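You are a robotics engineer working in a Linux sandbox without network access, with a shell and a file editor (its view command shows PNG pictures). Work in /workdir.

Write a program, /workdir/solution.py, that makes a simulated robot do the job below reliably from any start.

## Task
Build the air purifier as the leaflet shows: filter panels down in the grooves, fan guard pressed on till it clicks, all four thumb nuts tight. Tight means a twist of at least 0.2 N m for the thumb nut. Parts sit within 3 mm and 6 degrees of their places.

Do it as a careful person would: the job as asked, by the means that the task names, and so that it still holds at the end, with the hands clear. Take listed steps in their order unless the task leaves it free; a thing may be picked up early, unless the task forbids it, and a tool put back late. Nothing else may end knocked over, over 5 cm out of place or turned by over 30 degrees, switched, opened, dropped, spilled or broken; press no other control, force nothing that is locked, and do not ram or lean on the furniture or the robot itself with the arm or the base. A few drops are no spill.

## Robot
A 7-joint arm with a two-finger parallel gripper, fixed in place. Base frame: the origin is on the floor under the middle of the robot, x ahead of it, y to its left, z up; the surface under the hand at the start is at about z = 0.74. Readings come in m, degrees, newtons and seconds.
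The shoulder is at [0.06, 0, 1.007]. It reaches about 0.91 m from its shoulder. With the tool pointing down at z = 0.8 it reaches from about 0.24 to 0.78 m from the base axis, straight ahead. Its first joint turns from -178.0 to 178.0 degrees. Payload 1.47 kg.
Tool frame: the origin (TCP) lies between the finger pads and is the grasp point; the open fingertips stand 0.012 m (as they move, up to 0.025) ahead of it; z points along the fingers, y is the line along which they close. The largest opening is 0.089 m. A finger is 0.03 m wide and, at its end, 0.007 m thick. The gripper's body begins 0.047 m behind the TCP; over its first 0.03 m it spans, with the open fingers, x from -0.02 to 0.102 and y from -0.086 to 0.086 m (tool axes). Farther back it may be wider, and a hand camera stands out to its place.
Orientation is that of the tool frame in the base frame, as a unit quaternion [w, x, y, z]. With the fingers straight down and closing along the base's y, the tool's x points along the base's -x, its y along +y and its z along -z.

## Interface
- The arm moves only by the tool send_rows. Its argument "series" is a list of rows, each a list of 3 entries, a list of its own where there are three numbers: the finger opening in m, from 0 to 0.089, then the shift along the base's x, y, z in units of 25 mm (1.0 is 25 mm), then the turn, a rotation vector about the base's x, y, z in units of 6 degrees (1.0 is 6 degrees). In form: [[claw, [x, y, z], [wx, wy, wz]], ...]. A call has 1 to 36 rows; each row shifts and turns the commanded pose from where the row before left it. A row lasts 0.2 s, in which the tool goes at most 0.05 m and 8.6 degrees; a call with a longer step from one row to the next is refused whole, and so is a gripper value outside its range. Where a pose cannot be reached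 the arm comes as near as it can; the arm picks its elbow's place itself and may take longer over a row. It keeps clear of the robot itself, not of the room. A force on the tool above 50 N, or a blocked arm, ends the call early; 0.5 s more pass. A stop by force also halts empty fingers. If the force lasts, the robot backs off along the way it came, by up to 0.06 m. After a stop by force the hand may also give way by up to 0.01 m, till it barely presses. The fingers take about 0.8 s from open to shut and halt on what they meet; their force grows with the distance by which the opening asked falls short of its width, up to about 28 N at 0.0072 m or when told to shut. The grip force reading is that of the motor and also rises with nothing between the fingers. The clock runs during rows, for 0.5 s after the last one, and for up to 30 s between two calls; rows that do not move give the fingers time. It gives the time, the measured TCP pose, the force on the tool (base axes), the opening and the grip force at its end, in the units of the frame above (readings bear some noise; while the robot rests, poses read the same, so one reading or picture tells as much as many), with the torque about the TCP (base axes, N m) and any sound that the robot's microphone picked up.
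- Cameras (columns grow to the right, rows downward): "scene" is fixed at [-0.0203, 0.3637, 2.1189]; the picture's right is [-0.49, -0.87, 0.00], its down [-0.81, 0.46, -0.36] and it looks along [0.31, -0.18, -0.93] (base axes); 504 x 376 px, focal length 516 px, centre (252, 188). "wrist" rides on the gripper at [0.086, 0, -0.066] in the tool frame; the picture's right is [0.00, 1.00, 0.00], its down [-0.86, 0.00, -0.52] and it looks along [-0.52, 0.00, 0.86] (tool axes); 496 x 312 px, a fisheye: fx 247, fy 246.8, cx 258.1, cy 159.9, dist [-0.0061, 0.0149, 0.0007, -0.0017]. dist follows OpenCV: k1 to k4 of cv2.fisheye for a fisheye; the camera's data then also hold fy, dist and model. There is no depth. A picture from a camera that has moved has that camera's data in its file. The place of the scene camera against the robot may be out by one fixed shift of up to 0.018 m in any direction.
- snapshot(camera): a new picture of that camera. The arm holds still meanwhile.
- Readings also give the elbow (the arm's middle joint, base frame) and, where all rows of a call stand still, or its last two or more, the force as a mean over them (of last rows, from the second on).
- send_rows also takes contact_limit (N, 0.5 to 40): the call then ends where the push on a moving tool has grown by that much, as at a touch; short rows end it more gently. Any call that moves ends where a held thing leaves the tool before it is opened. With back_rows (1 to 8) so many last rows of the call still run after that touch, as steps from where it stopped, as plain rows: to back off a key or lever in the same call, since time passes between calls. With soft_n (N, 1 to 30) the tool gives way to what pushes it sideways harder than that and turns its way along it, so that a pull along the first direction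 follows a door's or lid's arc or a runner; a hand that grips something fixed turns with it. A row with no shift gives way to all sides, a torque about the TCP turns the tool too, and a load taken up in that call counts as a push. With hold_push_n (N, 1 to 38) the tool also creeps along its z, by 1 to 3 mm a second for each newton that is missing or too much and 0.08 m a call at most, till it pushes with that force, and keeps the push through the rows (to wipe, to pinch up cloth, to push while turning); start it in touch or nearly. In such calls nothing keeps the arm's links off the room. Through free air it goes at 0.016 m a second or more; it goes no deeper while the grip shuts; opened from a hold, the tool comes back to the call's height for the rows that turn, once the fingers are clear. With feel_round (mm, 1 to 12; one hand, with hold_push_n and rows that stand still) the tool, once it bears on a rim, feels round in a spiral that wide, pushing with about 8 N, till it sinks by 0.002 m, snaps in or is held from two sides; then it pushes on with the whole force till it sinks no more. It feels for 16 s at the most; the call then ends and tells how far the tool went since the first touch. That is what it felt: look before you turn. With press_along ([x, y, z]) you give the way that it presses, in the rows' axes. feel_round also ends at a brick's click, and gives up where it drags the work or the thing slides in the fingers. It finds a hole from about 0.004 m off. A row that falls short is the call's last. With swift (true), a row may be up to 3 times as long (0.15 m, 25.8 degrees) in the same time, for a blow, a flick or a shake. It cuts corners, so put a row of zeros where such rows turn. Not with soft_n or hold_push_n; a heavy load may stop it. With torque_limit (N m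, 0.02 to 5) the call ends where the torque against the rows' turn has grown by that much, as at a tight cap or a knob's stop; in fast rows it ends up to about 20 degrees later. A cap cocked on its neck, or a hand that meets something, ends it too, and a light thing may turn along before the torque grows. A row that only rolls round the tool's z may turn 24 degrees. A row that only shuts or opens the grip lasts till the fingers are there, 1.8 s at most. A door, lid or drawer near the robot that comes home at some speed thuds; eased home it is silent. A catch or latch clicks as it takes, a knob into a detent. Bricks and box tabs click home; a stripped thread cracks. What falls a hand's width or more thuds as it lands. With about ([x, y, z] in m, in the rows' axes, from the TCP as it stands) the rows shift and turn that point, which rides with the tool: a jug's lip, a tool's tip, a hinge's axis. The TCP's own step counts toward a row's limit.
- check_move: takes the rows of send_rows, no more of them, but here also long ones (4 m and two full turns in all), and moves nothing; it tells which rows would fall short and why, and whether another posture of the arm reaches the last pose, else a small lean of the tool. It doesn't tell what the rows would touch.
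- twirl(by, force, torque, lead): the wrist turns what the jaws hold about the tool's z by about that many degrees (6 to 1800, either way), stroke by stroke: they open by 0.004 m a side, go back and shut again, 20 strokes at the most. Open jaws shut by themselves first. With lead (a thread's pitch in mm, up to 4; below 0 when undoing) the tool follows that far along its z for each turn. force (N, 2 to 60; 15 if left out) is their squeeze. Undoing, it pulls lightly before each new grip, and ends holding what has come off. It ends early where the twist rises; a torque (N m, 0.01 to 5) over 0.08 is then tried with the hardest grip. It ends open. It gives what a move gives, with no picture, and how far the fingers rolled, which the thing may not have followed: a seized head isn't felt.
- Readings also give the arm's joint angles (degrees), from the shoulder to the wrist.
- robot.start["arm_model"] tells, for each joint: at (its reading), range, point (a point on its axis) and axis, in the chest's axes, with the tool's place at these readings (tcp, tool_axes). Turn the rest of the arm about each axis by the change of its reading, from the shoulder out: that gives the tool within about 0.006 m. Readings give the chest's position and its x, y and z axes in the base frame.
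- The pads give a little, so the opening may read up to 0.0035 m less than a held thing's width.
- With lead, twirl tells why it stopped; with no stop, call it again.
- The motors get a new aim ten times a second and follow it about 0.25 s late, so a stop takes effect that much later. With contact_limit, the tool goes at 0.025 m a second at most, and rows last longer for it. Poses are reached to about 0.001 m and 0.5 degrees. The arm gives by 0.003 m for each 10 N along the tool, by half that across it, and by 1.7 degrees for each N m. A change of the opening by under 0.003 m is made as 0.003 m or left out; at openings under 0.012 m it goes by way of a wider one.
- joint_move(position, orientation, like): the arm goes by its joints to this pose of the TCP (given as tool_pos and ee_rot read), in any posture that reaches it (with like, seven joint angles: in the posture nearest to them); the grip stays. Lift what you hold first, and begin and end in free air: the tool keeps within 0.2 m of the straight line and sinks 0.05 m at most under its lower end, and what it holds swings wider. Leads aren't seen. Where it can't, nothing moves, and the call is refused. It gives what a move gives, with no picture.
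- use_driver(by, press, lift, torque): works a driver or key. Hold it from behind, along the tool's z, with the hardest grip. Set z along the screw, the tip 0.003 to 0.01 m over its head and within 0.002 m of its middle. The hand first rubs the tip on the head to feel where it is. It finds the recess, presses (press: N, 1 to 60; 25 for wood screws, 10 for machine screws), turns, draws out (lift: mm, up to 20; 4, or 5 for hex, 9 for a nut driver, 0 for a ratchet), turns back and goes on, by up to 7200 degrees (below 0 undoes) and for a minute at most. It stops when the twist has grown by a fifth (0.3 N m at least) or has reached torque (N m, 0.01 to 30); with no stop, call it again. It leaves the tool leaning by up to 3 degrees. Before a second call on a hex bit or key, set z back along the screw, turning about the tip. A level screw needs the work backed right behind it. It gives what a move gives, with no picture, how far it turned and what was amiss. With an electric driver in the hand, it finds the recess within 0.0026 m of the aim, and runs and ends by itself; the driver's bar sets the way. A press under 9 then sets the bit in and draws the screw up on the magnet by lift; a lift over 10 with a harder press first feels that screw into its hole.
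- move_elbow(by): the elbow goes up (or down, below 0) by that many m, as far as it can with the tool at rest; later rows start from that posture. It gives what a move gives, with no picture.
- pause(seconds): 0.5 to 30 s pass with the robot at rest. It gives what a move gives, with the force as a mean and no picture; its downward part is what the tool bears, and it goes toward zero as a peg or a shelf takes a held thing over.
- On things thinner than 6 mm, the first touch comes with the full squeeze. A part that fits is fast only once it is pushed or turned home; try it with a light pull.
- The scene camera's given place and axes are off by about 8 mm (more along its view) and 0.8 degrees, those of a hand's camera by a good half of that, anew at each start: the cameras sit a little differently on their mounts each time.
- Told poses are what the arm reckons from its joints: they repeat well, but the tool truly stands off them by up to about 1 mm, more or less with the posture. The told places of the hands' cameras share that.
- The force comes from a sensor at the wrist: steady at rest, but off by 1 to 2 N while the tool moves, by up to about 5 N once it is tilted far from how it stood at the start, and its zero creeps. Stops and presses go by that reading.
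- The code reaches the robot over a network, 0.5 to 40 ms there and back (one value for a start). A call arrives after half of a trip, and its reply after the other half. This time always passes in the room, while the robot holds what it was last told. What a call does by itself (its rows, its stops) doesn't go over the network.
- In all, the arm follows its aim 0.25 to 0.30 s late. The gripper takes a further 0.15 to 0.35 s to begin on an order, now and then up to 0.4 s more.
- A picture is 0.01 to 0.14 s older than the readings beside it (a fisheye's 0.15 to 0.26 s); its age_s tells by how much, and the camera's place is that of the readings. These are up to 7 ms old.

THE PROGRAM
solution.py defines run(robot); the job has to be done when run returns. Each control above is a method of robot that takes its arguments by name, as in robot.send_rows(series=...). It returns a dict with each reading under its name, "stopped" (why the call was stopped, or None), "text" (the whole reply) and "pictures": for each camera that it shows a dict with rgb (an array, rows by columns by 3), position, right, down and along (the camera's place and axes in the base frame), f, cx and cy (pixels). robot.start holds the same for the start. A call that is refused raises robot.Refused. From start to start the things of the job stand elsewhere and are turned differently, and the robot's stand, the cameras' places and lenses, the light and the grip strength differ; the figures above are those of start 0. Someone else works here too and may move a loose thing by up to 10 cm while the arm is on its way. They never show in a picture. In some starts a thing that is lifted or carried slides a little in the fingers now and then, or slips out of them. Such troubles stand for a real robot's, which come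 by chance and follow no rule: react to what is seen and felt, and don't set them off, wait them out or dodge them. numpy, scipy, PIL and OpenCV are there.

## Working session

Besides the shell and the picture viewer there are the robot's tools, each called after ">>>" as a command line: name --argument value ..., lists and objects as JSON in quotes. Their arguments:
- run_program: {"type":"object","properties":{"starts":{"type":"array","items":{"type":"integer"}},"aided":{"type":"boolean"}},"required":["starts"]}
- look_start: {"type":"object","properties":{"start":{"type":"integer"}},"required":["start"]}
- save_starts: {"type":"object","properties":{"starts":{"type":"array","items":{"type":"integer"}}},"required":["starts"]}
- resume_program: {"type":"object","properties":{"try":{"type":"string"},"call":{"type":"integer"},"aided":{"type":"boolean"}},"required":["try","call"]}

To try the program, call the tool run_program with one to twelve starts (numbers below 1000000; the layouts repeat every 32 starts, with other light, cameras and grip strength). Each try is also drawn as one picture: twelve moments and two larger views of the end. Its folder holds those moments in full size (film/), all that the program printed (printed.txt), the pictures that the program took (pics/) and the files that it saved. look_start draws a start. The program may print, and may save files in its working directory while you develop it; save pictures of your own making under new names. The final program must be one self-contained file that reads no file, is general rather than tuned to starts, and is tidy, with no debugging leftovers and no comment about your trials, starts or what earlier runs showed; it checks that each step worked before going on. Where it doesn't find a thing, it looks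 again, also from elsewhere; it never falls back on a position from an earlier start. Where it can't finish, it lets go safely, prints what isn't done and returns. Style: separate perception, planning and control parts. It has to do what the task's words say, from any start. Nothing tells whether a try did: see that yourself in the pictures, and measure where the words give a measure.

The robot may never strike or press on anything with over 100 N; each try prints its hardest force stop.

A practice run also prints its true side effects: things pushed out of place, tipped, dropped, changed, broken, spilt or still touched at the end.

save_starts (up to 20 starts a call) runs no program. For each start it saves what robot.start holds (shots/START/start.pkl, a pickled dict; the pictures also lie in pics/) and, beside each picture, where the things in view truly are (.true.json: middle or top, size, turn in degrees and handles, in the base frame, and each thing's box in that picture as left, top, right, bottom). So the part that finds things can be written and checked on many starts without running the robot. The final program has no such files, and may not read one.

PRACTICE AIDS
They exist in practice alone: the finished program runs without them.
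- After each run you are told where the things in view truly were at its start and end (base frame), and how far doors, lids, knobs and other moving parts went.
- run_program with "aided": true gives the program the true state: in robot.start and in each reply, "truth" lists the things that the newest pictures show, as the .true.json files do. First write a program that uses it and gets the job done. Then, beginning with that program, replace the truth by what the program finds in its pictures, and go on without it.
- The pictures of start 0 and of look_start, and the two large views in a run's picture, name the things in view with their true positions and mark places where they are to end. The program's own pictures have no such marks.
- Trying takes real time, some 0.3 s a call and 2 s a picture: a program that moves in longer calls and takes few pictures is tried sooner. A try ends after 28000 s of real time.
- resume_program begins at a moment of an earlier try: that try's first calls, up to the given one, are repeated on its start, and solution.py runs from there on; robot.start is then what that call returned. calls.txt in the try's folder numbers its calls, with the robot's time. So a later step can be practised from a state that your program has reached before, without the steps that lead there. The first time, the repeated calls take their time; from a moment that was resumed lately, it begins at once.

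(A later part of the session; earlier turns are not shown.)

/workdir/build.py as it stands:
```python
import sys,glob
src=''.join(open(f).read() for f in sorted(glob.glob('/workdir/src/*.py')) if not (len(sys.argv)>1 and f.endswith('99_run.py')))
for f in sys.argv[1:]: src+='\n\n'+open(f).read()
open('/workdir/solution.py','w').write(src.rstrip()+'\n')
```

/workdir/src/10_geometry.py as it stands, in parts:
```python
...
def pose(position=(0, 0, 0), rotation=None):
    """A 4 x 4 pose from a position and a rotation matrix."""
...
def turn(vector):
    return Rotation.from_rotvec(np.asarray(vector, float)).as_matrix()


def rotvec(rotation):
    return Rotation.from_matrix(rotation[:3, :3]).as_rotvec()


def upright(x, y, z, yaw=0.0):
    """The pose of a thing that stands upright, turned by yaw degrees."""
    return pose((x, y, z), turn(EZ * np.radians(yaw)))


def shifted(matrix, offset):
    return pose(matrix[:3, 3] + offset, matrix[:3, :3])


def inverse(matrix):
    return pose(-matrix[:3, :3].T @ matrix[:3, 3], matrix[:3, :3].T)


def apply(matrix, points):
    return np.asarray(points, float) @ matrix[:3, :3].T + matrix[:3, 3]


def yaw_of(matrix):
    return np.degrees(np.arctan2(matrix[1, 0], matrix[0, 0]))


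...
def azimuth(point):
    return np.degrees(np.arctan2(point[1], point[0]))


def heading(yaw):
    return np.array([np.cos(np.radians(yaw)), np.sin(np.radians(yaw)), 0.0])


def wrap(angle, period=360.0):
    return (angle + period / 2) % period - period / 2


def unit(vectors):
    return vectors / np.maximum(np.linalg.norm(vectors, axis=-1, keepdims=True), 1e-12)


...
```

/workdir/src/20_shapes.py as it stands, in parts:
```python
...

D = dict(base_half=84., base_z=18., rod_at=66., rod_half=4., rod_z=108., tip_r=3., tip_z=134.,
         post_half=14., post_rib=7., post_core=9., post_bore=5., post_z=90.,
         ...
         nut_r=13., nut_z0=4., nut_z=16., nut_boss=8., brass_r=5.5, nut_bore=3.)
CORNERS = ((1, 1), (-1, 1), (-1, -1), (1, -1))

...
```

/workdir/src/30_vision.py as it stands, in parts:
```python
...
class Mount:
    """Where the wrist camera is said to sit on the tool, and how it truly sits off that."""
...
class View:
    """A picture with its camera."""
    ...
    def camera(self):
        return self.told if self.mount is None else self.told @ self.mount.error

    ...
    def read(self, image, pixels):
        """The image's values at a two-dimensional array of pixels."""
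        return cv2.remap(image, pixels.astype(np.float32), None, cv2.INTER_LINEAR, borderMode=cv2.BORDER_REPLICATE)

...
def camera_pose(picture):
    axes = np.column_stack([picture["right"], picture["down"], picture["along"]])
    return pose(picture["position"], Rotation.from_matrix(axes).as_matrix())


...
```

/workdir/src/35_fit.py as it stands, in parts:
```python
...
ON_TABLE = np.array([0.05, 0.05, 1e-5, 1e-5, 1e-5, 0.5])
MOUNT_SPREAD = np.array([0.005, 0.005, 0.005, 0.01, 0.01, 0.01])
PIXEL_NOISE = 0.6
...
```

```bash
cd /workdir; python3 - <<'EOF'
import re
s=open('src/20_shapes.py').read()
a=s.index("D = dict("); b=s.index("CORNERS =")
s=s[:a]+'''D = dict(base_half=83.6, base_z=23., rod_at=66., rod_half=3.75, rod_z=113., tip_r=2.95, tip_z=133.,
         post_half=13.75, post_rib=7., post_core=9.3, post_bore=5., post_z=89.3,
         pan_x=55.95, pan_y=5.75, pan_z=88.4, pan_bar=10.,
         deck_half=83.9, deck_z=7.1, hole_r=3.6, hole_at=66., col_out=49.5, col_in=44.65, col_z=28.3, deck_bore=38.,
         fan_r=43.8, fan_z=16.4, hub_r=16., hub_z=32.7, gold_r=11.05,
         guard_r=53.3, guard_z=36.8, knob_r=15., knob_z=49.8,
         nut_r=12.95, nut_z0=3.8, nut_z=14.9, nut_boss=8., brass_r=5.5, nut_bore=3.)
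'''+s[b:]
open('src/20_shapes.py','w').write(s)
s=open('src/35_fit.py').read()
s=s.replace("MOUNT_SPREAD = np.array([0.005, 0.005, 0.005, 0.01, 0.01, 0.01])","MOUNT_SPREAD = np.array([0.005, 0.005, 0.008, 0.01, 0.01, 0.01])")
open('src/35_fit.py','w').write(s)
EOF
cat > exp/e1.py <<'EOF'
def tool_down(x,y,z,yaw):
    return pose((x,y,z), turn(EZ*np.radians(yaw))@np.diag([-1.,1,-1]))
def tool_of(r):
    w,x,y,z=r['ee_rot']; return pose(r['tool_pos'],Rotation.from_quat([x,y,z,w]).as_matrix())
def run(robot):
    st={'r':robot.start,'w':0.089}
    def show(tag,T=None):
        r=st['r']; M=tool_of(r)
        e='' if T is None else ' err %s %s'%(((M[:3,3]-T[:3,3])*1000).round(2),np.degrees(rotvec(M@inverse(T))).round(2))
        print(tag,r['time_s'],r['tool_pos'],e,'F',r.get('mean force',r['ft_force']),'w',r['width'],r['grip_force'],r['stopped'],r['joint angles'])
    def rel(d,rv=(0,0,0),n=1,still=0,**kw):
        st['r']=robot.send_rows(series=[[st['w'],(np.array(d)/n/0.025).tolist(),(np.array(rv)/n/6).tolist()]]*n+[[st['w'],[0,0,0],[0,0,0]]]*still,**kw)
    def go(T,src=None,tag='go',**kw):
        M=tool_of(st['r']) if src is None else src
        d=T[:3,3]-M[:3,3]; rv=np.degrees(rotvec(T@inverse(M)))
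        n=int(max(1,np.ceil(np.linalg.norm(d)/0.04),np.ceil(np.linalg.norm(rv)/8)))
        rel(d,rv,n,**kw); show(tag,T)
    def jm(T,j7):
        q=Rotation.from_matrix(T[:3,:3]).as_quat()
        st['r']=robot.joint_move(position=T[:3,3].tolist(),orientation=[q[3],q[0],q[1],q[2]],like=[azimuth(T[:3,3]),0,0,110,0,70,j7]); show('jm',T)
    T=tool_down(0.478,0.077,1.0,100); jm(T,-90)
    print(st['r']['text'])
    for k in range(3): rel((0,0,0)); show('zero',T)
    for k in range(3): go(T,tag='corr')
    for d in [(0.0003,0,0)]*4+[(-0.0003,0,0)]*4+[(0,0.0003,0)]*4+[(0,-0.0003,0)]*4:
        rel(d); show('step',T)
    for k in range(3): rel((0,0,0),(0,0,0.2)); show('rot',T)
    for p in [(0.55,0.14,0.97,60),(0.41,0.01,0.97,150),(0.41,0.14,0.97,200),(0.55,0.0,0.97,280)]:
        T=tool_down(*p); go(T,tag='far'); rel((0,0,0),n=3); show('zero',T)
        for k in range(2): go(T,tag='corr')
    st['w']=0.0
    go(tool_down(0.478,0.077,0.97,190)); go(tool_down(0.478,0.077,0.80,190))
    def touch(tag,depth=0.02):
        rel((0,0,-depth),n=int(depth/0.001),contact_limit=3); show(tag); print(st['r']['text'].split('\n')[-1]) 
        rel((0,0,0),n=3); show('  rest')
    touch('plate'); print(st['r']['text'])
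    go(tool_down(0.478,0.077,0.93,190))
    c=apply(upright(0.4783,0.0764,0,8.4),[0.066,-0.066,0]); 
    go(tool_down(c[0],c[1]-0.000,0.93,190)); go(tool_down(c[0],c[1],0.908,190)); touch('rod')
    go(tool_down(c[0],c[1],0.97,190)); go(tool_down(0.5,-0.07,0.97,190)); go(tool_down(0.5,-0.07,0.775,190)); touch('table closed')
    st['w']=0.03; go(tool_down(0.5,-0.07,0.775,190),still=4); touch('table 30')
    go(tool_down(0.5,-0.07,0.85,190)); st['w']=0.0; go(tool_down(0.48,-0.216,0.85,190)); go(tool_down(0.48,-0.216,0.785,100)); touch('deck')
    go(tool_down(0.48,-0.216,0.85,100))
EOF
python3 build.py exp/e1.py
```

```text
(no output)
```

>>> run_program --starts '[9]'

```text
start 9: the program ran to its end; ended at 87 s after 65 calls; force stops 0; side effects: none; picture: runs/004_start9/film.png
truly, at the start (base frame, m): purifier base middle [0.478, 0.077, 0.807], turned 8.0 degrees; corner post middle [0.365, 0.383, 0.785], turned 160.0 degrees; corner post middle [0.62, 0.373, 0.785], turned 164.0 degrees; corner post middle [0.513, 0.382, 0.785], turned 60.0 degrees; corner post middle [0.597, 0.427, 0.785], turned 6.0 degrees; filter panel middle [0.322, 0.269, 0.794], turned -94.0 degrees; filter panel middle [0.382, 0.265, 0.794], turned -94.0 degrees; filter panel middle [0.442, 0.261, 0.794], turned -94.0 degrees; filter panel middle [0.502, 0.257, 0.794], turned -94.0 degrees; fan deck middle [0.551, -0.216, 0.755], turned -88.0 degrees; fan unit middle [0.354, -0.127, 0.756], turned 83.0 degrees; fan guard middle [0.347, -0.27, 0.766], turned -80.0 degrees; thumb nut middle [0.689, -0.372, 0.748], turned 146.0 degrees; thumb nut middle [0.538, -0.369, 0.748], turned 36.0 degrees; thumb nut middle [0.654, -0.441, 0.748], turned 22.0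 degrees; thumb nut middle [0.708, -0.237, 0.748], turned -78.0 degrees
truly, at the end (base frame, m): purifier base middle [0.478, 0.077, 0.807], turned 8.0 degrees; corner post middle [0.62, 0.373, 0.785], turned 164.0 degrees; corner post middle [0.513, 0.382, 0.785], turned 60.0 degrees; corner post middle [0.597, 0.427, 0.785], turned 6.0 degrees; filter panel middle [0.322, 0.269, 0.794], turned -94.0 degrees; filter panel middle [0.382, 0.265, 0.794], turned -94.0 degrees; filter panel middle [0.442, 0.261, 0.794], turned -94.0 degrees; fan deck middle [0.551, -0.216, 0.755], turned -88.0 degrees; fan unit middle [0.354, -0.127, 0.756], turned 83.0 degrees; fan guard middle [0.347, -0.27, 0.766], turned -80.0 degrees; thumb nut middle [0.689, -0.372, 0.748], turned 146.0 degrees; thumb nut middle [0.538, -0.369, 0.748], turned 36.0 degrees; thumb nut middle [0.654, -0.441, 0.748], turned 22.0 degrees; thumb nut middle [0.708, -0.237, 0.748], turned -78.0 degrees; leaflet middle [0.783, 0.111, 0.873], turned -89.0 degrees
 [-0.3, -0.1, -0.1] w 0.0 23.0 None [-112.6, -89.1, 88.1, 126.7, 88.0, 91.2, -69.3]
table closed 68.7 [0.5003, -0.07, 0.7643]  F [-0.3, 0.0, 0.3] w 0.0 22.7 stopped in row 13: the force on the tool changed by as much as was asked; the commanded pose now lies on the row's line, as far along as the tool got [-112.6, -89.4, 89.6, 126.7, 89.1, 90.2, -69.3]
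stopped in row 13: the force on the tool changed by as much as was asked; the commanded pose now lies on the row's line, as far along as the tool got
  rest 69.9 [0.5004, -0.07, 0.7643]  F [-0.43, -0.12, 0.12] w 0.0 23.2 None [-112.6, -89.4, 89.6, 126.7, 89.1, 90.2, -69.3]
go 71.5 [0.5001, -0.07, 0.7753]  err [0.1 0.  0.3] [ 0.09  0.24 -0.02] F [-0.42, -0.02, -0.1] w 0.0299 0.1 None [-112.6, -88.6, 88.2, 126.7, 87.7, 90.8, -69.3]
table 30 74.5 [0.5003, -0.0702, 0.765]  F [-0.6, 0.1, 0.5] w 0.0299 0.0 stopped in row 12: the force on the tool changed by as much as was asked; the commanded pose now lies on the row's line, as far along as the tool got [-112.6, -88.9, 89.7, 126.8, 88.8, 89.8, -69.3]
stopped in row 12: the force on the tool changed by as much as was asked; the commanded pose now lies on the row's line, as far along as the tool got
  rest 75.7 [0.5003, -0.0701, 0.765]  F [-0.54, -0.05, 0.37] w 0.0299 0.1 None [-112.6, -88.9, 89.7, 126.7, 88.8, 89.8, -69.3]
go 76.9 [0.4995, -0.07, 0.8497]  err [-0.5  0.  -0.3] [-0.19 -0.48 -0.13] F [-0.3, 0.2, -0.1] w 0.0299 0.0 None [-112.7, -84.4, 78.7, 125.4, 79.1, 95.5, -69.1]
go 78.3 [0.4803, -0.216, 0.8499]  err [ 0.3  0.  -0.1] [0.2  0.36 0.44] F [0.1, 0.2, 0.3] w 0.0 22.8 None [-135.0, -80.9, 81.2, 118.9, 77.5, 93.4, -85.5]
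go 81.3 [0.4801, -0.216, 0.7857]  err [0.1 0.  0.7] [-0.28  0.38 -0.02] F [-0.4, 0.0, -0.2] w 0.0 22.3 None [-134.7, -88.6, 86.9, 120.9, 86.8, 91.8, 4.4]
deck 85.0 [0.4804, -0.2158, 0.7724]  F [-0.3, 0.0, -0.2] w 0.0 23.0 stopped in row 16: the force on the tool changed by as much as was asked; the commanded pose now lies on the row's line, as far along as the tool got [-134.7, -89.0, 88.7, 121.0, 88.1, 90.5, 4.3]
stopped in row 16: the force on the tool changed by as much as was asked; the commanded pose now lies on the row's line, as far along as the tool got
  rest 86.2 [0.4804, -0.2158, 0.7724]  F [-0.41, 0.16, 0.27] w 0.0 22.6 None [-134.7, -89.0, 88.7, 121.0, 88.1, 90.5, 4.3]
go 87.2 [0.4789, -0.2164, 0.8504]  err [-1.1 -0.4  0.4] [-0.12 -0.5  -0.02] F [-0.3, -0.3, -0.1] w 0.0 22.5 None [-135.2, -84.3, 79.4, 119.7, 80.1, 96.0, 4.1]
```

```bash
cd /workdir; cat $(ls -d runs/* | tail -1)/printed.txt | cut -c1-190 | head -90
```

```text
jm 4.5 [0.4783, 0.0766, 0.9998]  err [ 0.3 -0.4 -0.2] [ 0.01 -0.16 -0.02] F [0.1, 0.2, -0.2] w 0.0887 0.1 None [-111.4, -96.9, 47.5, 113.8, 77.7, 131.4, 32.9]
time_s: 4.5
tool_pos: [0.4783, 0.0766, 0.9998]
ee_rot: [-0.001, 0.766, -0.643, 0.001]
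ft_force: [0.1, 0.2, -0.2]
moment: [-0.03, 0.01, 0.0]
width: 0.0887
grip_force: 0.1
joint angles: [-111.4, -96.9, 47.5, 113.8, 77.7, 131.4, 32.9]
elbow: [0.2041, 0.261, 1.007]
chest position: [-0.0002, -0.0001, 1.0069]
chest axes: [[1.0, 0.0, 0.0], [0.0, 1.0, 0.0], [0.0, 0.0, 1.0]]
zero 5.3 [0.4781, 0.0768, 1.0]  err [ 0.1 -0.2  0. ] [ 0.01 -0.16  0.14] F [0.1, 0.04, -0.05] w 0.0887 0.0 None [-111.3, -96.9, 47.5, 113.8, 77.7, 131.4, 32.8]
zero 6.1 [0.4781, 0.0768, 1.0]  err [ 0.1 -0.2  0. ] [ 0.01 -0.16  0.14] F [0.08, 0.02, -0.04] w 0.0887 0.0 None [-111.3, -96.8, 47.5, 113.8, 77.7, 131.4, 32.8]
zero 6.9 [0.4781, 0.0768, 1.0]  err [ 0.1 -0.2  0. ] [ 0.01 -0.16  0.14] F [0.06, -0.03, -0.03] w 0.0887 0.1 None [-111.3, -96.9, 47.5, 113.8, 77.7, 131.4, 32.8]
corr 7.7 [0.4781, 0.0768, 1.0]  err [ 0.1 -0.2  0. ] [ 0.01 -0.16  0.14] F [-0.1, -0.1, 0.0] w 0.0887 0.1 None [-111.3, -96.9, 47.5, 113.8, 77.7, 131.4, 32.8]
corr 8.4 [0.4777, 0.0777, 0.9999]  err [-0.3  0.7 -0.1] [-0.12  0.4  -0.43] F [-0.1, 0.2, 0.0] w 0.0887 0.0 None [-111.4, -96.8, 47.5, 113.3, 77.4, 131.6, 33.4]
corr 9.2 [0.4781, 0.0767, 1.0003]  err [ 0.1 -0.3  0.3] [ 0.01 -0.16  0.14] F [-0.1, 0.0, -0.2] w 0.0887 0.1 None [-111.2, -96.8, 47.5, 113.8, 77.7, 131.3, 32.8]
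step 10.0 [0.478, 0.0767, 1.0002]  err [ 0.  -0.3  0.2] [ 0.01 -0.16  0.14] F [-0.1, 0.4, -0.1] w 0.0887 0.2 None [-111.3, -96.8, 47.5, 113.8, 77.6, 131.3, 32.8]
step 10.8 [0.478, 0.0767, 1.0002]  err [ 0.  -0.3  0.2] [ 0.01 -0.16  0.14] F [-0.1, 0.0, -0.2] w 0.0887 0.1 None [-111.3, -96.8, 47.5, 113.8, 77.6, 131.3, 32.8]
step 11.6 [0.4791, 0.0773, 1.0001]  err [1.1 0.3 0.1] [ 0.01 -0.16  0.14] F [-0.1, 0.0, -0.1] w 0.0887 0.1 None [-111.3, -96.7, 47.6, 113.6, 77.8, 131.3, 33.0]
step 12.4 [0.479, 0.0773, 1.0001]  err [1.  0.3 0.1] [ 0.01 -0.16  0.14] F [-0.2, 0.0, -0.3] w 0.0887 0.0 None [-111.3, -96.7, 47.6, 113.6, 77.8, 131.3, 33.0]
step 13.2 [0.479, 0.0773, 1.0001]  err [1.  0.3 0.1] [ 0.01 -0.16  0.14] F [-0.1, 0.1, -0.1] w 0.0887 0.0 None [-111.3, -96.7, 47.6, 113.6, 77.8, 131.3, 33.0]
step 14.0 [0.479, 0.0773, 1.0001]  err [1.  0.3 0.1] [ 0.01 -0.16  0.14] F [-0.2, 0.0, -0.2] w 0.0887 0.1 None [-111.3, -96.7, 47.6, 113.6, 77.8, 131.3, 33.0]
step 14.8 [0.4778, 0.0767, 1.0003]  err [-0.2 -0.3  0.3] [ 0.01 -0.16  0.14] F [-0.1, 0.2, -0.1] w 0.0887 0.0 None [-111.2, -96.8, 47.5, 113.8, 77.6, 131.3, 32.9]
step 15.6 [0.4779, 0.0767, 1.0002]  err [-0.1 -0.3  0.2] [ 0.01 -0.16  0.14] F [0.1, 0.1, -0.2] w 0.0887 0.0 None [-111.2, -96.8, 47.5, 113.8, 77.6, 131.3, 32.9]
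step 16.4 [0.4779, 0.0767, 1.0002]  err [-0.1 -0.3  0.2] [ 0.01 -0.16  0.14] F [0.1, -0.1, -0.1] w 0.0887 0.0 None [-111.2, -96.8, 47.5, 113.8, 77.6, 131.3, 32.9]
step 17.1 [0.4779, 0.0767, 1.0002]  err [-0.1 -0.3  0.2] [ 0.01 -0.16  0.14] F [0.0, -0.1, -0.3] w 0.0887 0.1 None [-111.2, -96.8, 47.5, 113.8, 77.6, 131.3, 32.9]
step 17.9 [0.4776, 0.078, 1.0]  err [-0.4  1.   0. ] [ 0.01 -0.16  0.14] F [-0.1, 0.3, -0.1] w 0.0887 0.0 None [-111.1, -96.8, 47.5, 113.8, 77.6, 131.3, 33.0]
step 18.7 [0.4776, 0.0779, 0.9999]  err [-0.4  0.9 -0.1] [ 0.01 -0.16  0.14] F [-0.2, 0.3, -0.1] w 0.0887 0.1 None [-111.1, -96.8, 47.5, 113.8, 77.6, 131.3, 33.0]
step 19.5 [0.4776, 0.0779, 0.9999]  err [-0.4  0.9 -0.1] [ 0.01 -0.16  0.14] F [-0.2, 0.4, -0.3] w 0.0887 0.0 None [-111.1, -96.8, 47.5, 113.8, 77.6, 131.3, 33.0]
step 20.3 [0.4776, 0.0779, 0.9999]  err [-0.4  0.9 -0.1] [ 0.01 -0.16  0.14] F [0.0, 0.3, -0.2] w 0.0887 0.1 None [-111.1, -96.8, 47.5, 113.8, 77.6, 131.3, 33.0]
step 21.1 [0.478, 0.0767, 1.0]  err [ 0.  -0.3  0. ] [ 0.01 -0.16  0.14] F [-0.3, 0.3, -0.2] w 0.0887 0.1 None [-111.2, -96.7, 47.6, 113.8, 77.6, 131.2, 32.9]
step 21.9 [0.478, 0.0768, 1.0]  err [ 0.  -0.2  0. ] [ 0.01 -0.16  0.14] F [-0.1, 0.3, -0.3] w 0.0887 0.0 None [-111.2, -96.7, 47.6, 113.8, 77.6, 131.2, 32.9]
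rot 22.7 [0.478, 0.0768, 1.0]  err [ 0.  -0.2  0. ] [ 0.01 -0.16  0.14] F [-0.3, 0.2, -0.4] w 0.0887 0.0 None [-111.2, -96.7, 47.6, 113.8, 77.6, 131.2, 32.9]
rot 23.5 [0.478, 0.0768, 1.0]  err [ 0.  -0.2  0. ] [ 0.09 -0.07  0.55] F [-0.2, 0.2, -0.1] w 0.0887 0.0 None [-111.1, -96.7, 47.6, 113.8, 77.5, 131.2, 32.4]
rot 24.3 [0.478, 0.0768, 1.0]  err [ 0.  -0.2  0. ] [ 0.09 -0.07  0.55] F [-0.2, 0.4, 0.2] w 0.0887 0.1 None [-111.1, -96.7, 47.6, 113.8, 77.6, 131.2, 32.4]
far 26.1 [0.5503, 0.1399, 0.9696]  err [ 0.3 -0.1 -0.4] [-0.21  0.14 -0.16] F [-0.4, 0.1, 0.0] w 0.0887 0.0 None [-113.8, -97.0, 51.8, 100.2, 90.6, 128.7, 88.7]
zero 27.2 [0.5499, 0.1399, 0.9698]  err [-0.1 -0.1 -0.2] [-0.26 -0.02  0.1 ] F [-0.29, 0.19, -0.22] w 0.0887 0.0 None [-113.7, -97.1, 51.8, 100.4, 90.6, 128.7, 88.5]
corr 28.0 [0.55, 0.1398, 0.9697]  err [ 0.  -0.2 -0.3] [0.24 0.27 0.1 ] F [0.1, 0.2, -0.2] w 0.0887 0.0 None [-113.8, -96.8, 52.0, 100.3, 90.7, 128.8, 88.4]
corr 28.8 [0.5499, 0.1399, 0.9711]  err [-0.1 -0.1  1.1] [-0.03 -0.41  0.1 ] F [-0.3, 0.1, -0.2] w 0.0887 0.0 None [-113.4, -97.1, 51.8, 100.8, 90.7, 128.4, 88.4]
far 31.8 [0.4094, 0.0107, 0.9693]  err [-0.6  0.7 -0.7] [-0.36 -0.02 -0.02] F [-0.1, 0.0, -0.3] w 0.0887 0.0 None [-103.3, -95.7, 52.0, 131.3, 67.0, 121.4, -29.2]
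zero 33.0 [0.4097, 0.011, 0.9694]  err [-0.3  1.  -0.6] [-0.47  0.01 -0.27] F [-0.05, 0.09, -0.26] w 0.0887 0.0 None [-103.3, -95.8, 52.0, 131.1, 67.0, 121.5, -29.0]
corr 33.8 [0.4103, 0.0096, 0.9699]  err [ 0.3 -0.4 -0.1] [ 0.19 -0.17  0.34] F [0.0, -0.2, -0.1] w 0.0887 0.1 None [-103.5, -95.1, 52.1, 131.3, 67.1, 121.3, -29.7]
corr 34.6 [0.4103, 0.0096, 0.9697]  err [ 0.3 -0.4 -0.3] [ 0.06  0.22 -0.27] F [0.0, 0.1, -0.1] w 0.0887 0.2 None [-103.6, -95.1, 52.2, 130.9, 66.9, 121.5, -29.2]
far 36.6 [0.4094, 0.1405, 0.9702]  err [-0.6  0.5  0.2] [-0.38  0.17  0.28] F [-0.2, 0.0, -0.4] w 0.0887 0.1 None [-86.9, -95.2, 53.1, 126.3, 70.2, 122.3, -57.7]
zero 37.8 [0.4094, 0.1398, 0.97]  err [-0.6 -0.2  0. ] [-0.25  0.07  0.15] F [-0.07, -0.11, -0.24] w 0.0887 0.1 None [-87.0, -95.2, 53.1, 126.4, 70.2, 122.3, -57.7]
corr 38.6 [0.4105, 0.1402, 0.97]  err [0.5 0.2 0. ] [ 0.49 -0.15  0.15] F [-0.2, 0.2, 0.0] w 0.0887 0.0 None [-87.0, -95.0, 53.2, 126.7, 70.7, 122.2, -57.7]
corr 39.4 [0.4093, 0.1399, 0.9702]  err [-0.7 -0.1  0.2] [-0.25  0.07 -0.42] F [-0.1, 0.0, -0.2] w 0.0887 0.2 None [-87.0, -95.1, 53.1, 126.4, 70.2, 122.3, -57.1]
far 42.2 [0.5506, -0.0002, 0.9706]  err [ 0.6 -0.2  0.6] [ 0.13  0.34 -0.02] F [-0.2, 0.1, -0.5] w 0.0887 0.0 None [-114.5, -74.9, 69.2, 105.2, 69.1, 105.6, -145.4]
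zero 43.4 [0.5503, 0.0, 0.9701]  err [0.3 0.  0.1] [0.06 0.25 0.3 ] F [-0.19, -0.03, -0.27] w 0.0887 0.1 None [-114.4, -75.0, 69.2, 105.4, 69.2, 105.4, -145.7]
corr 44.1 [0.5502, 0.0003, 0.9702]  err [0.2 0.3 0.2] [-0.21 -0.42 -0.18] F [0.1, -0.2, -0.3] w 0.0887 0.0 None [-113.8, -75.3, 68.9, 106.2, 69.5, 104.9, -145.3]
corr 44.9 [0.5506, 0.0003, 0.9696]  err [ 0.6  0.3 -0.4] [-0.03  0.32 -0.18] F [-0.2, 0.0, -0.2] w 0.0887 0.0 None [-114.3, -75.0, 69.2, 105.5, 69.1, 105.4, -145.2]
go 47.9 [0.4783, 0.0773, 0.9702]  err [0.3 0.3 0.2] [-0.32 -0.26  0.21] F [-0.1, -0.2, -0.1] w 0.0 23.1 None [-100.8, -89.4, 57.9, 118.3, 72.8, 117.1, -53.8]
go 49.5 [0.4773, 0.0762, 0.7996]  err [-0.7 -0.8 -0.4] [0.21 0.25 0.33] F [-0.3, 0.0, -0.1] w 0.0 23.1 None [-91.2, -95.3, 81.8, 130.6, 88.7, 100.1, -51.9]
plate 52.8 [0.4777, 0.0762, 0.7895]  F [-0.1, -0.2, 0.1] w 0.0 22.6 stopped in row 14: the force on the tool changed by as much as was asked; the commanded pose now lies on the row's line, a
stopped in row 14: the force on the tool changed by as much as was asked; the commanded pose now lies on the row's line, as far along as the tool got
  rest 54.0 [0.4777, 0.0763, 0.7895]  F [-0.09, -0.21, -0.13] w 0.0 22.6 None [-90.9, -95.6, 83.3, 130.9, 89.9, 99.0, -51.8]
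time_s: 54.0
tool_pos: [0.4777, 0.0763, 0.7895]
ee_rot: [-0.002, 0.996, 0.091, -0.002]
ft_force: [-0.1, -0.2, -0.2]
mean force: [-0.09, -0.21, -0.13]
moment: [0.03, -0.01, 0.01]
width: 0.0
grip_force: 22.6
joint angles: [-90.9, -95.6, 83.3, 130.9, 89.9, 99.0, -51.8]
elbow: [0.117, 0.2911, 0.9849]
joints allow a turn about the tool's z of: [220.0, -120.0]
chest position: [-0.0002, -0.0001, 1.0069]
chest axes: [[1.0, 0.0, 0.0], [0.0, 1.0, 0.0], [0.0, 0.0, 1.0]]
go 55.4 [0.4781, 0.0767, 0.9306]  err [ 0.1 -0.3  0.6] [ 0.    0.   -0.36] F [0.5, 0.3, 0.2] w 0.0 22.8 None [-95.7, -86.5, 65.2, 122.8, 73.0, 108.6, -51.6]
go 56.5 [0.5531, 0.0205, 0.9294]  err [-0.13 -0.25 -0.6 ] [ 0.11  0.01 -0.13] F [0.0, 0.1, 0.0] w 0.0 22.3 None [-112.2, -81.8, 70.5, 108.8, 75.5, 105.6, -54.4]
go 57.3 [0.5531, 0.0216, 0.9078]  err [-0.13  0.85 -0.2 ] [ 0.12 -0.1  -0.13] F [0.0, -0.3, -0.6] w 0.0 22.9 None [-111.2, -83.0, 72.7, 110.8, 77.1, 103.4, -54.4]
rod 60.4 [0.5533, 0.0206, 0.8984]  F [-0.1, 0.0, 0.2] w 0.0 21.7 stopped in row 13: the force on the tool changed by as much as was asked; the commanded pose now lies on the row's line, as f
stopped in row 13: the force on the tool changed by as much as was asked; the commanded pose now lies on the row's line, as far along as the tool got
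  rest 61.6 [0.5534, 0.0207, 0.8984]  F [-0.19, 0.0, 0.02] w 0.0 22.5 None [-110.9, -83.4, 73.8, 111.5, 77.8, 102.4, -54.5]
go 62.6 [0.5527, 0.0216, 0.9702]  err [-0.53  0.85  0.2 ] [ 0.12 -0.1   0.44] F [-0.3, 0.4, -0.3] w 0.0 23.2 None [-113.2, -77.8, 67.5, 105.0, 71.7, 107.8, -54.0]
go 63.9 [0.5, -0.0705, 0.9696]  err [ 0.  -0.5 -0.4] [-0.34 -0.03 -0.13] F [-0.3, 0.2, 0.2] w 0.0 22.3 None [-116.5, -76.7, 65.5, 115.2, 66.6, 105.2, -67.8]
go 65.7 [0.4999, -0.0702, 0.7747]  err [-0.1 -0.2 -0.3] [ 0.08  0.35 -0.13] F [-0.3, -0.1, -0.1] w 0.0 23.0 None [-112.6, -89.1, 88.1, 126.7, 88.0, 91.2, -69.3]
table closed 68.7 [0.5003, -0.07, 0.7643]  F [-0.3, 0.0, 0.3] w 0.0 22.7 stopped in row 13: the force on the tool changed by as much as was asked; the commanded pose now lies on the row's li
stopped in row 13: the force on the tool changed by as much as was asked; the commanded pose now lies on the row's line, as far along as the tool got
  rest 69.9 [0.5004, -0.07, 0.7643]  F [-0.43, -0.12, 0.12] w 0.0 23.2 None [-112.6, -89.4, 89.6, 126.7, 89.1, 90.2, -69.3]
go 71.5 [0.5001, -0.07, 0.7753]  err [0.1 0.  0.3] [ 0.09  0.24 -0.02] F [-0.42, -0.02, -0.1] w 0.0299 0.1 None [-112.6, -88.6, 88.2, 126.7, 87.7, 90.8, -69.3]
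table 30 74.5 [0.5003, -0.0702, 0.765]  F [-0.6, 0.1, 0.5] w 0.0299 0.0 stopped in row 12: the force on the tool changed by as much as was asked; the commanded pose now lies on the row's lin
stopped in row 12: the force on the tool changed by as much as was asked; the commanded pose now lies on the row's line, as far along as the tool got
  rest 75.7 [0.5003, -0.0701, 0.765]  F [-0.54, -0.05, 0.37] w 0.0299 0.1 None [-112.6, -88.9, 89.7, 126.7, 88.8, 89.8, -69.3]
go 76.9 [0.4995, -0.07, 0.8497]  err [-0.5  0.  -0.3] [-0.19 -0.48 -0.13] F [-0.3, 0.2, -0.1] w 0.0299 0.0 None [-112.7, -84.4, 78.7, 125.4, 79.1, 95.5, -69.1]
go 78.3 [0.4803, -0.216, 0.8499]  err [ 0.3  0.  -0.1] [0.2  0.36 0.44] F [0.1, 0.2, 0.3] w 0.0 22.8 None [-135.0, -80.9, 81.2, 118.9, 77.5, 93.4, -85.5]
go 81.3 [0.4801, -0.216, 0.7857]  err [0.1 0.  0.7] [-0.28  0.38 -0.02] F [-0.4, 0.0, -0.2] w 0.0 22.3 None [-134.7, -88.6, 86.9, 120.9, 86.8, 91.8, 4.4]
```

```bash
cd /workdir
cat > exp/e2.py <<'EOF'
def tool_down(x,y,z,yaw):
    return pose((x,y,z), turn(EZ*np.radians(yaw))@np.diag([-1.,1,-1]))
def tool_of(r):
    w,x,y,z=r['ee_rot']; return pose(r['tool_pos'],Rotation.from_quat([x,y,z,w]).as_matrix())
def run(robot):
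    st={'r':robot.start,'w':0.089,'aim':tool_of(robot.start)}
    out=open('out.txt','w')
    def show(tag):
        r=st['r']; M=tool_of(r); T=st['aim']
        e=' err %s %s'%(((M[:3,3]-T[:3,3])*1000).round(1),np.degrees(rotvec(M@inverse(T))).round(1))
        print(tag,r['time_s'],e,r['stopped'] or '',np.round(r['joint angles']).astype(int),file=out)
    def rel(d,rv=(0,0,0),n=1,still=0,**kw):
        st['r']=robot.send_rows(series=[[st['w'],(np.array(d)/n/0.025).tolist(),(np.array(rv)/n/6).tolist()]]*n+[[st['w'],[0,0,0],[0,0,0]]]*still,**kw)
        st['aim']=pose(st['aim'][:3,3]+d,turn(np.radians(rv))@st['aim'][:3,:3])
    def go(T,tag='go',**kw):
        M=st['aim']
        d=T[:3,3]-M[:3,3]; rv=np.degrees(rotvec(T@inverse(M)))
        n=int(max(1,np.ceil(np.linalg.norm(d)/0.04),np.ceil(np.linalg.norm(rv)/8)))
        rel(d,rv,n,**kw); show(tag)
    go(tool_down(0.478,0.077,1.0,-60),still=2)
    for p in [(0.55,0.14,0.97,-90),(0.41,0.01,0.97,-150),(0.41,0.14,0.97,-200),(0.55,0.0,0.97,-280),(0.3,0.5,0.97,-180),(0.4,-0.4,0.97,-180),(0.5,0.1,0.97,-170)]:
        go(tool_down(*p),tag='far',still=2)
        for k in range(2): rel((0,0,-0.002),still=1); show('  dz2')
        rel((0,0,-0.01),n=10,still=1); show('  dz10x1')
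        rel((0,0,-0.01),n=2,still=1); show('  dz2x5')
    st['r']=robot.move_elbow(by=0.2); show('elbow'); print(st['r']['text'],file=out)
    for p in [(0.8,0.24,0.80,-170),(0.79,0.34,0.79,-170),(0.7,0.2,1.1,-170)]:
        T=tool_down(*p);M=st['aim']
        print(robot.check_move(series=[[0.089,((T[:3,3]-M[:3,3])/0.025).tolist(),[0,0,0]]])['text'],file=out)
    out.close()
EOF
python3 build.py exp/e2.py
```

```text
(no output)
```

>>> run_program --starts '[9]'

```text
start 9: the program ran to its end; ended at 68 s after 40 calls; force stops 0; side effects: none; picture: runs/005_start9/film.png
truly, at the start (base frame, m): purifier base middle [0.478, 0.077, 0.807], turned 8.0 degrees; corner post middle [0.365, 0.383, 0.785], turned 160.0 degrees; corner post middle [0.62, 0.373, 0.785], turned 164.0 degrees; corner post middle [0.513, 0.382, 0.785], turned 60.0 degrees; corner post middle [0.597, 0.427, 0.785], turned 6.0 degrees; filter panel middle [0.322, 0.269, 0.794], turned -94.0 degrees; filter panel middle [0.382, 0.265, 0.794], turned -94.0 degrees; filter panel middle [0.442, 0.261, 0.794], turned -94.0 degrees; filter panel middle [0.502, 0.257, 0.794], turned -94.0 degrees; fan deck middle [0.551, -0.216, 0.755], turned -88.0 degrees; fan unit middle [0.354, -0.127, 0.756], turned 83.0 degrees; fan guard middle [0.347, -0.27, 0.766], turned -80.0 degrees; thumb nut middle [0.689, -0.372, 0.748], turned 146.0 degrees; thumb nut middle [0.538, -0.369, 0.748], turned 36.0 degrees; thumb nut middle [0.654, -0.441, 0.748], turned 22.0 degrees; thumb nut middle [0.708, -0.237, 0.748], turned -78.0 degrees
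truly, at the end (base frame, m): purifier base middle [0.478, 0.077, 0.807], turned 8.0 degrees; corner post middle [0.365, 0.383, 0.785], turned 160.0 degrees; corner post middle [0.62, 0.373, 0.785], turned 164.0 degrees; corner post middle [0.513, 0.382, 0.785], turned 60.0 degrees; corner post middle [0.597, 0.427, 0.785], turned 6.0 degrees; filter panel middle [0.322, 0.269, 0.794], turned -94.0 degrees; filter panel middle [0.382, 0.265, 0.794], turned -94.0 degrees; filter panel middle [0.442, 0.261, 0.794], turned -94.0 degrees; filter panel middle [0.502, 0.257, 0.794], turned -94.0 degrees; fan deck middle [0.551, -0.216, 0.755], turned -88.0 degrees; fan unit middle [0.354, -0.127, 0.756], turned 83.0 degrees; fan guard middle [0.347, -0.27, 0.766], turned -80.0 degrees; thumb nut middle [0.689, -0.372, 0.748], turned 146.0 degrees; thumb nut middle [0.538, -0.369, 0.748], turned 36.0 degrees; thumb nut middle [0.654, -0.441, 0.748], turned 22.0 degrees; thumb nut middle [0.708, -0.237, 0.748], turned -78.0 degrees
```

```bash
cd /workdir; cat $(ls -d runs/* | tail -1)/out.txt | cut -c1-400 | head -90
```

```text
go 2.6  err [ 0.1 -0.2 -0.3] [-0.   0.2  0.2]  [  26  -10  -15  122   -3   68 -108]
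far 4.4  err [ 0.1  0.8 -0.5] [ 0.  0. -0.]  [ 27   8 -12 107   2  65 -75]
  dz2 5.4  err [ 0.1  0.4 -0.3] [ 0.  0. -0.]  [ 27   8 -12 108   2  65 -75]
  dz2 6.4  err [ 0.1  0.8 -0.3] [ 0.  0. -0.]  [ 27   8 -12 108   2  64 -75]
  dz10x1 9.2  err [ 0.1  0.6 -0.4] [ 0.  0. -0.]  [ 27   8 -12 109   2  63 -75]
  dz2x5 10.3  err [ 0.   0.3 -0.2] [ 0.  0. -0.]  [ 27   9 -12 110   2  61 -76]
far 12.9  err [-0.2  0.5 -0.9] [-0.1 -0.   0.1]  [ 19 -24 -15 139  -7  64 -22]
  dz2 13.9  err [0.  0.8 0. ] [-0.1  0.1  0.1]  [ 19 -24 -15 139  -7  64 -22]
  dz2 14.9  err [-0.2  0.7  0. ] [-0.1  0.1  0.1]  [ 19 -24 -15 140  -7  64 -22]
  dz10x1 17.7  err [ 0.3  0.5 -0.4] [-0.1  0.1  0.1]  [ 19 -23 -16 141  -7  62 -22]
  dz2x5 18.9  err [-0.1  0.4 -0.2] [-0.1  0.1  0.1]  [ 19 -23 -16 142  -7  60 -22]
far 21.3  err [ 0.   0.7 -0.6] [-0.2  0.2  0.2]  [ 18 -18   4 134   1  63  41]
  dz2 22.3  err [ 0.3  0.8 -0.6] [-0.2  0.2  0.2]  [ 18 -18   4 135   1  63  41]
  dz2 23.3  err [ 0.   0.7 -0.7] [-0.2  0.2  0.2]  [ 18 -17   4 135   1  63  41]
  dz10x1 26.1  err [-0.1  0.5 -0.8] [-0.2  0.2  0.2]  [ 18 -17   4 136   1  61  41]
  dz2x5 27.3  err [-0.2  0.6 -0.8] [-0.2  0.2  0.2]  [ 18 -16   4 137   1  59  41]
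far 30.2  err [ 0.1  0.5 -0.3] [-0.2  0.  -0.1]  [  3   4  -3 112   0  64 100]
  dz2 31.2  err [ 0.   0.8 -0.7] [-0.2  0.  -0.1]  [  3   4  -3 112   0  64 100]
  dz2 32.2  err [-0.1  0.7 -0.6] [-0.2  0.  -0.1]  [  3   4  -3 112   0  64 100]
  dz10x1 35.0  err [ 0.2  0.6 -0.7] [-0.2  0.  -0.1]  [  3   5  -3 113   0  62 100]
  dz2x5 36.2  err [-0.4  0.2 -0.3] [-0.2  0.  -0.1]  [  3   5  -3 115   0  60 100]
far 40.0  err [-0.8  0.9 -0.6] [-0.3  0.1 -0. ]  [ 39  19  30  95 -10  69  71]
  dz2 41.0  err [-0.4  0.8 -0.7] [-0.3  0.1 -0.1]  [ 39  19  30  96 -10  69  71]
  dz2 42.0  err [-0.6  0.8 -0.9] [-0.3  0.1 -0.1]  [ 39  19  30  96 -10  68  71]
  dz10x1 44.8  err [-0.8  0.6 -0.3] [-0.3  0.1 -0.1]  [ 39  19  30  97 -10  67  71]
  dz2x5 46.0  err [-0.4  0.7 -0.6] [-0.3  0.1 -0.1]  [ 39  20  30  98 -10  65  72]
far 51.5  err [-1.5  1.1 -2. ] [ 0.  -0.1 -0. ]  [ -7  14 -47 104  11  66 -58]
  dz2 52.5  err [-1.5  1.3 -1.5] [ 0.  -0.1 -0. ]  [ -7  14 -47 104  11  66 -58]
  dz2 53.5  err [-1.4  1.4 -1.7] [ 0.  -0.1 -0. ]  [ -7  14 -47 105  12  66 -58]
  dz10x1 56.3  err [-1.6  1.1 -1.2] [ 0.  -0.1 -0. ]  [ -8  15 -46 106  12  64 -58]
  dz2x5 57.5  err [-1.9  1.6 -1.8] [ 0.  -0.1 -0. ]  [ -6  16 -49 107  14  63 -59]
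far 61.1  err [-1.4  2.  -2.3] [ 0.1  0.1 -0.1]  [ 26  -4 -13 121  -1  63   4]
  dz2 62.1  err [-1.5  2.2 -2.3] [ 0.1  0.1 -0.1]  [ 26  -4 -13 121  -1  62   4]
  dz2 63.1  err [-1.6  2.  -2.4] [ 0.1  0.1 -0.1]  [ 26  -3 -13 121  -1  62   4]
  dz10x1 65.9  err [-1.5  2.  -2.2] [ 0.1  0.1 -0.1]  [ 26  -3 -13 122  -1  60   4]
  dz2x5 67.1  err [-1.8  1.9 -2.2] [ 0.1  0.1 -0.1]  [ 26  -2 -12 123   0  59   4]
elbow 68.0  err [-1.8  1.9 -1.9] [ 0.1  0.1 -0.1]  [ 26  -2 -12 123   0  59   4]
time_s: 68.0
tool_pos: [0.4982, 0.1019, 0.9441]
ee_rot: [-0.001, 0.996, 0.086, -0.001]
ft_force: [-0.4, 0.2, 0.0]
moment: [-0.02, -0.06, 0.0]
width: 0.0887
grip_force: 0.1
joint angles: [25.8, -2.3, -12.5, 123.4, -0.5, 58.9, 3.7]
elbow: [0.101, 0.007, 1.3018]
out of reach, approached as far as the arm can: row 1
chest position: [-0.0002, -0.0001, 1.0069]
chest axes: [[1.0, 0.0, 0.0], [0.0, 1.0, 0.0], [0.0, 0.0, 1.0]]
would fall short: row 1 (row 1: the arm is stretched; short by 0.061 m and 0.0 degrees; no clear posture reaches the last pose from here; it does with the tool turned by [5.0, -30.0, 0.0] degrees about the base axes)
would fall short: row 1 (row 1: the arm is stretched; short by 0.092 m and 0.0 degrees; no clear posture reaches the last pose from here)
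would fall short: row 1 (row 1: the arm is stretched; short by 0.034 m and 0.0 degrees; no clear posture reaches the last pose from here; it does with the tool turned by [25.0, -17.0, 0.0] degrees about the base axes)
```

```bash
cd /workdir
cat > src/50_reach.py <<'EOF'

# ======================================================================================
# Planning: reach and paths
# ======================================================================================

SHOULDER = np.array([0.06, 0.0, 1.007])
WRIST_BACK, WRIST_SIDE = 0.247, 0.076      # the wrist's centre lies behind the TCP and off its axis
LONGEST, SHORTEST = 0.632, 0.17            # the span from shoulder to wrist that is used
WRIST_RANGE = 140.0
CRUISE_RADIUS = 0.60
DOWN = np.diag([-1.0, 1.0, -1.0])


def tool_down(position, yaw, lean=(0, 0, 0)):
    """The tool pointing down, turned by yaw and then leant by a rotation vector (radians)."""
    return pose(position, turn(lean) @ turn(EZ * np.radians(yaw)) @ DOWN)


def lean_of(tool):
    axis = np.cross(-EZ, tool[:3, 2])
    return unit(axis) * np.arctan2(np.linalg.norm(axis), -tool[2, 2])


def tool_yaw(tool):
    return yaw_of(turn(-lean_of(tool)) @ tool[:3, :3] @ DOWN)


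def bearing(point):
    return azimuth(point[:2] - SHOULDER[:2])


def radius_of(point):
    return gap(point, SHOULDER)


def at_bearing(angle, radius, z):
    return np.array([*SHOULDER[:2], z]) + radius * heading(angle)


def wrist_angle(tool):
    """How far the hand is turned from the middle of its range, where the camera is outermost."""
    return wrap(tool_yaw(tool) - bearing(tool[:3, 3]) - 180)


def span(tool):
    """The distance from the shoulder to the wrist's centre that the pose needs."""
    axis = tool[:3, 2]
    flange = tool[:3, 3] - WRIST_BACK * axis - SHOULDER
    along = flange @ axis
    return float(np.hypot(along, np.linalg.norm(flange - along * axis) - WRIST_SIDE))


def reachable(tool):
    return SHORTEST < span(tool) < LONGEST and abs(wrist_angle(tool)) < WRIST_RANGE


def drawn_in(tool):
    """The pose, moved toward the robot as far as the arm needs."""
    while span(tool) > LONGEST and radius_of(tool[:3, 3]) > 0.2:
        tool = shifted(tool, -0.003 * heading(bearing(tool[:3, 3])))
    return tool


def line(start, end, step=0.04, step_turn=8.0):
    """Poses on the straight way from start to end, without the start."""
    shift, rotation = end[:3, 3] - start[:3, 3], rotvec(end @ inverse(start))
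    count = int(max(1, np.ceil(np.linalg.norm(shift) / step), np.ceil(np.degrees(np.linalg.norm(rotation)) / step_turn)))
    return [pose(start[:3, 3] + share * shift, turn(share * rotation) @ start[:3, :3])
            for share in np.arange(1, count + 1) / count]


def climb(start, height):
    """Poses from the start up to the height and in to the cruising radius, with the start."""
    path = [start]
    while path[-1][2, 3] < height - 1e-6:
        path.append(drawn_in(shifted(path[-1], EZ * min(0.025, height - path[-1][2, 3]))))
    spare = radius_of(path[-1][:3, 3]) - CRUISE_RADIUS
    if spare > 0:
        path += line(path[-1], shifted(path[-1], -spare * heading(bearing(path[-1][:3, 3]))), 0.03)
    return path


def arc(start, end, start_wrist):
    """Poses round the robot from start to end, the hand turning the way that its range allows."""
    a, b = (np.array([bearing(t[:3, 3]), radius_of(t[:3, 3]), t[2, 3], wrist, *lean_of(t)])
            for t, wrist in ((start, start_wrist), (end, wrist_angle(end))))
    change = b - a
    way = np.linalg.norm([np.radians(change[0]) * max(a[1], b[1]), change[1], change[2]])
    swing = np.hypot(change[0] + change[3], np.degrees(np.linalg.norm(change[4:])))
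    count = int(max(1, np.ceil(way / 0.04), np.ceil(swing / 7.5)))
    states = [a + change * share for share in np.arange(1, count) / count]
    return [drawn_in(tool_down(at_bearing(*s[:3]), s[0] + s[3] + 180, s[4:])) for s in states] + [end]


def journey(start, end, height, start_wrist):
    """The way from one pose to another by the given cruising height."""
    up, down = climb(start, height), climb(end, height)
    return up[1:] + arc(up[-1], down[-1], start_wrist) + down[-2::-1]

EOF
cat > src/70_arm.py <<'EOF'

# ======================================================================================
# Control: the arm, the gripper and the wrist camera
# ======================================================================================

OPEN = 0.089


class Arm:
    """Sends poses as rows and keeps track of the pose that the robot has been told."""

    def __init__(self, robot):
        self.robot, self.reading = robot, robot.start
        self.aim, self.checks = self.tool, 1
        self.opening = OPEN
        self.mount = Mount(inverse(self.tool) @ camera_pose(robot.start["pictures"]["wrist"]))

    @property
    def tool(self):
        w, x, y, z = self.reading["ee_rot"]
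        return pose(self.reading["tool_pos"], Rotation.from_quat([x, y, z, w]).as_matrix())

    @property
    def width(self):
        return self.reading["width"]

    @property
    def force(self):
        return np.array(self.reading.get("mean force", self.reading["ft_force"]))

    @property
    def wrist(self):
        """The hand's turn from the middle of its range, on the side where the last joint is."""
        joint = self.reading["joint angles"][6]
        return wrap(wrist_angle(self.aim) + joint) - joint

    def look(self):
        return View(self.robot.snapshot(camera="wrist")["pictures"]["wrist"], self.mount, self.width)

    def follow(self, poses, rest=0, **options):
        """Goes through the poses and rests for some rows; tells why it was stopped, if it was."""
        poses = list(poses)
        poses += [poses[-1] if poses else self.aim] * rest
        for first in range(0, len(poses), 36):
            rows, aims = [], [self.aim]
            for target in poses[first:first + 36]:
                shift = np.round(target[:3, 3] - aims[-1][:3, 3], 4)
                rotation = np.round(np.degrees(rotvec(target @ inverse(aims[-1]))), 1)
                if np.abs(shift).max() < 1.5e-4 and np.abs(rotation).max() < 0.15:
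                    shift, rotation = np.zeros(3), np.zeros(3)
                rows.append([float(self.opening), (shift / 0.025).tolist(), (rotation / 6).tolist()])
                aims.append(pose(aims[-1][:3, 3] + shift, turn(np.radians(rotation)) @ aims[-1][:3, :3]))
            self.reading = self.robot.send_rows(series=rows, **options)
            self.aim = aims[-1]
            if self.reading["stopped"] or "soft_n" in options or "hold_push_n" in options:
                self.lose_track()
            elif np.linalg.norm(self.aim[:3, 3] - self.tool[:3, 3]) > 0.004 and first + 36 >= len(poses):
                self.lose_track()
            if self.reading["stopped"]:
                return self.reading["stopped"]
        return None

    def lose_track(self):
        self.aim, self.checks = self.tool, 0

    def regain_track(self):
        """In free air the tool stands where it was told to, which corrects the record of that."""
        self.checks = min(self.checks + 1, 3)
        off = self.tool @ inverse(self.aim)
        self.aim = pose(self.aim[:3, 3] + (self.tool[:3, 3] - self.aim[:3, 3]) / self.checks,
                        turn(rotvec(off) / self.checks) @ self.aim[:3, :3])

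    def move(self, target, step=0.03, rest=1, **options):
        """A straight move in free air."""
        stopped = self.follow(line(self.aim, target, step), rest, **options)
        self.regain_track()
        return stopped

    def travel(self, target, height):
        path = journey(self.aim, target, height, self.wrist)
        poses = [step for a, b in zip([self.aim, *path], path) for step in line(a, b, 0.045, 8.3)]
        stopped = self.follow(poses, rest=2)
        self.regain_track()
        return stopped

    def grip(self, opening):
        self.opening = opening
        self.follow([], rest=1)

EOF
cat > exp/e3.py <<'EOF'
import pickle
def run(robot):
    arm=Arm(robot); log=[]
    T=robot.start['truth']
    bs=[bearing(np.array(t['centre'])) for t in T if t['name']!='leaflet']
    base=[t for t in T if t['name']=='purifier base'][0]
    az=np.arange(min(bs)-8,max(bs)+16,18.)
    if abs(bearing(arm.aim[:3,3])-az[-1])<abs(bearing(arm.aim[:3,3])-az[0]): az=az[::-1]
    psi=90*np.sign(arm.wrist)
    def snap(tag):
        r=robot.snapshot(camera='wrist'); log.append(dict(tag=tag,pic=r['pictures']['wrist'],truth=r['truth'],width=arm.width,reading=arm.reading))
    for a in az:
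        s=arm.travel(tool_down(at_bearing(a,0.48,1.08),a+180+psi),1.08); snap('survey')
        if s: print(s)
    c=np.array(base['centre'])
    for k in (135,45,-45,-135):
        s=arm.travel(tool_down((c[0],c[1],0.98),bearing(c)+180+k*np.sign(psi)),0.98); snap('calib')
        if s: print(s)
    print(arm.reading['joint angles'],arm.wrist,((arm.tool-arm.aim)[:3,3]*1000).round(1))
    pickle.dump(dict(log=log,mount=arm.mount.told,start=robot.start),open('log.pkl','wb'))
EOF
python3 build.py exp/e3.py
```

```text
(no output)
```

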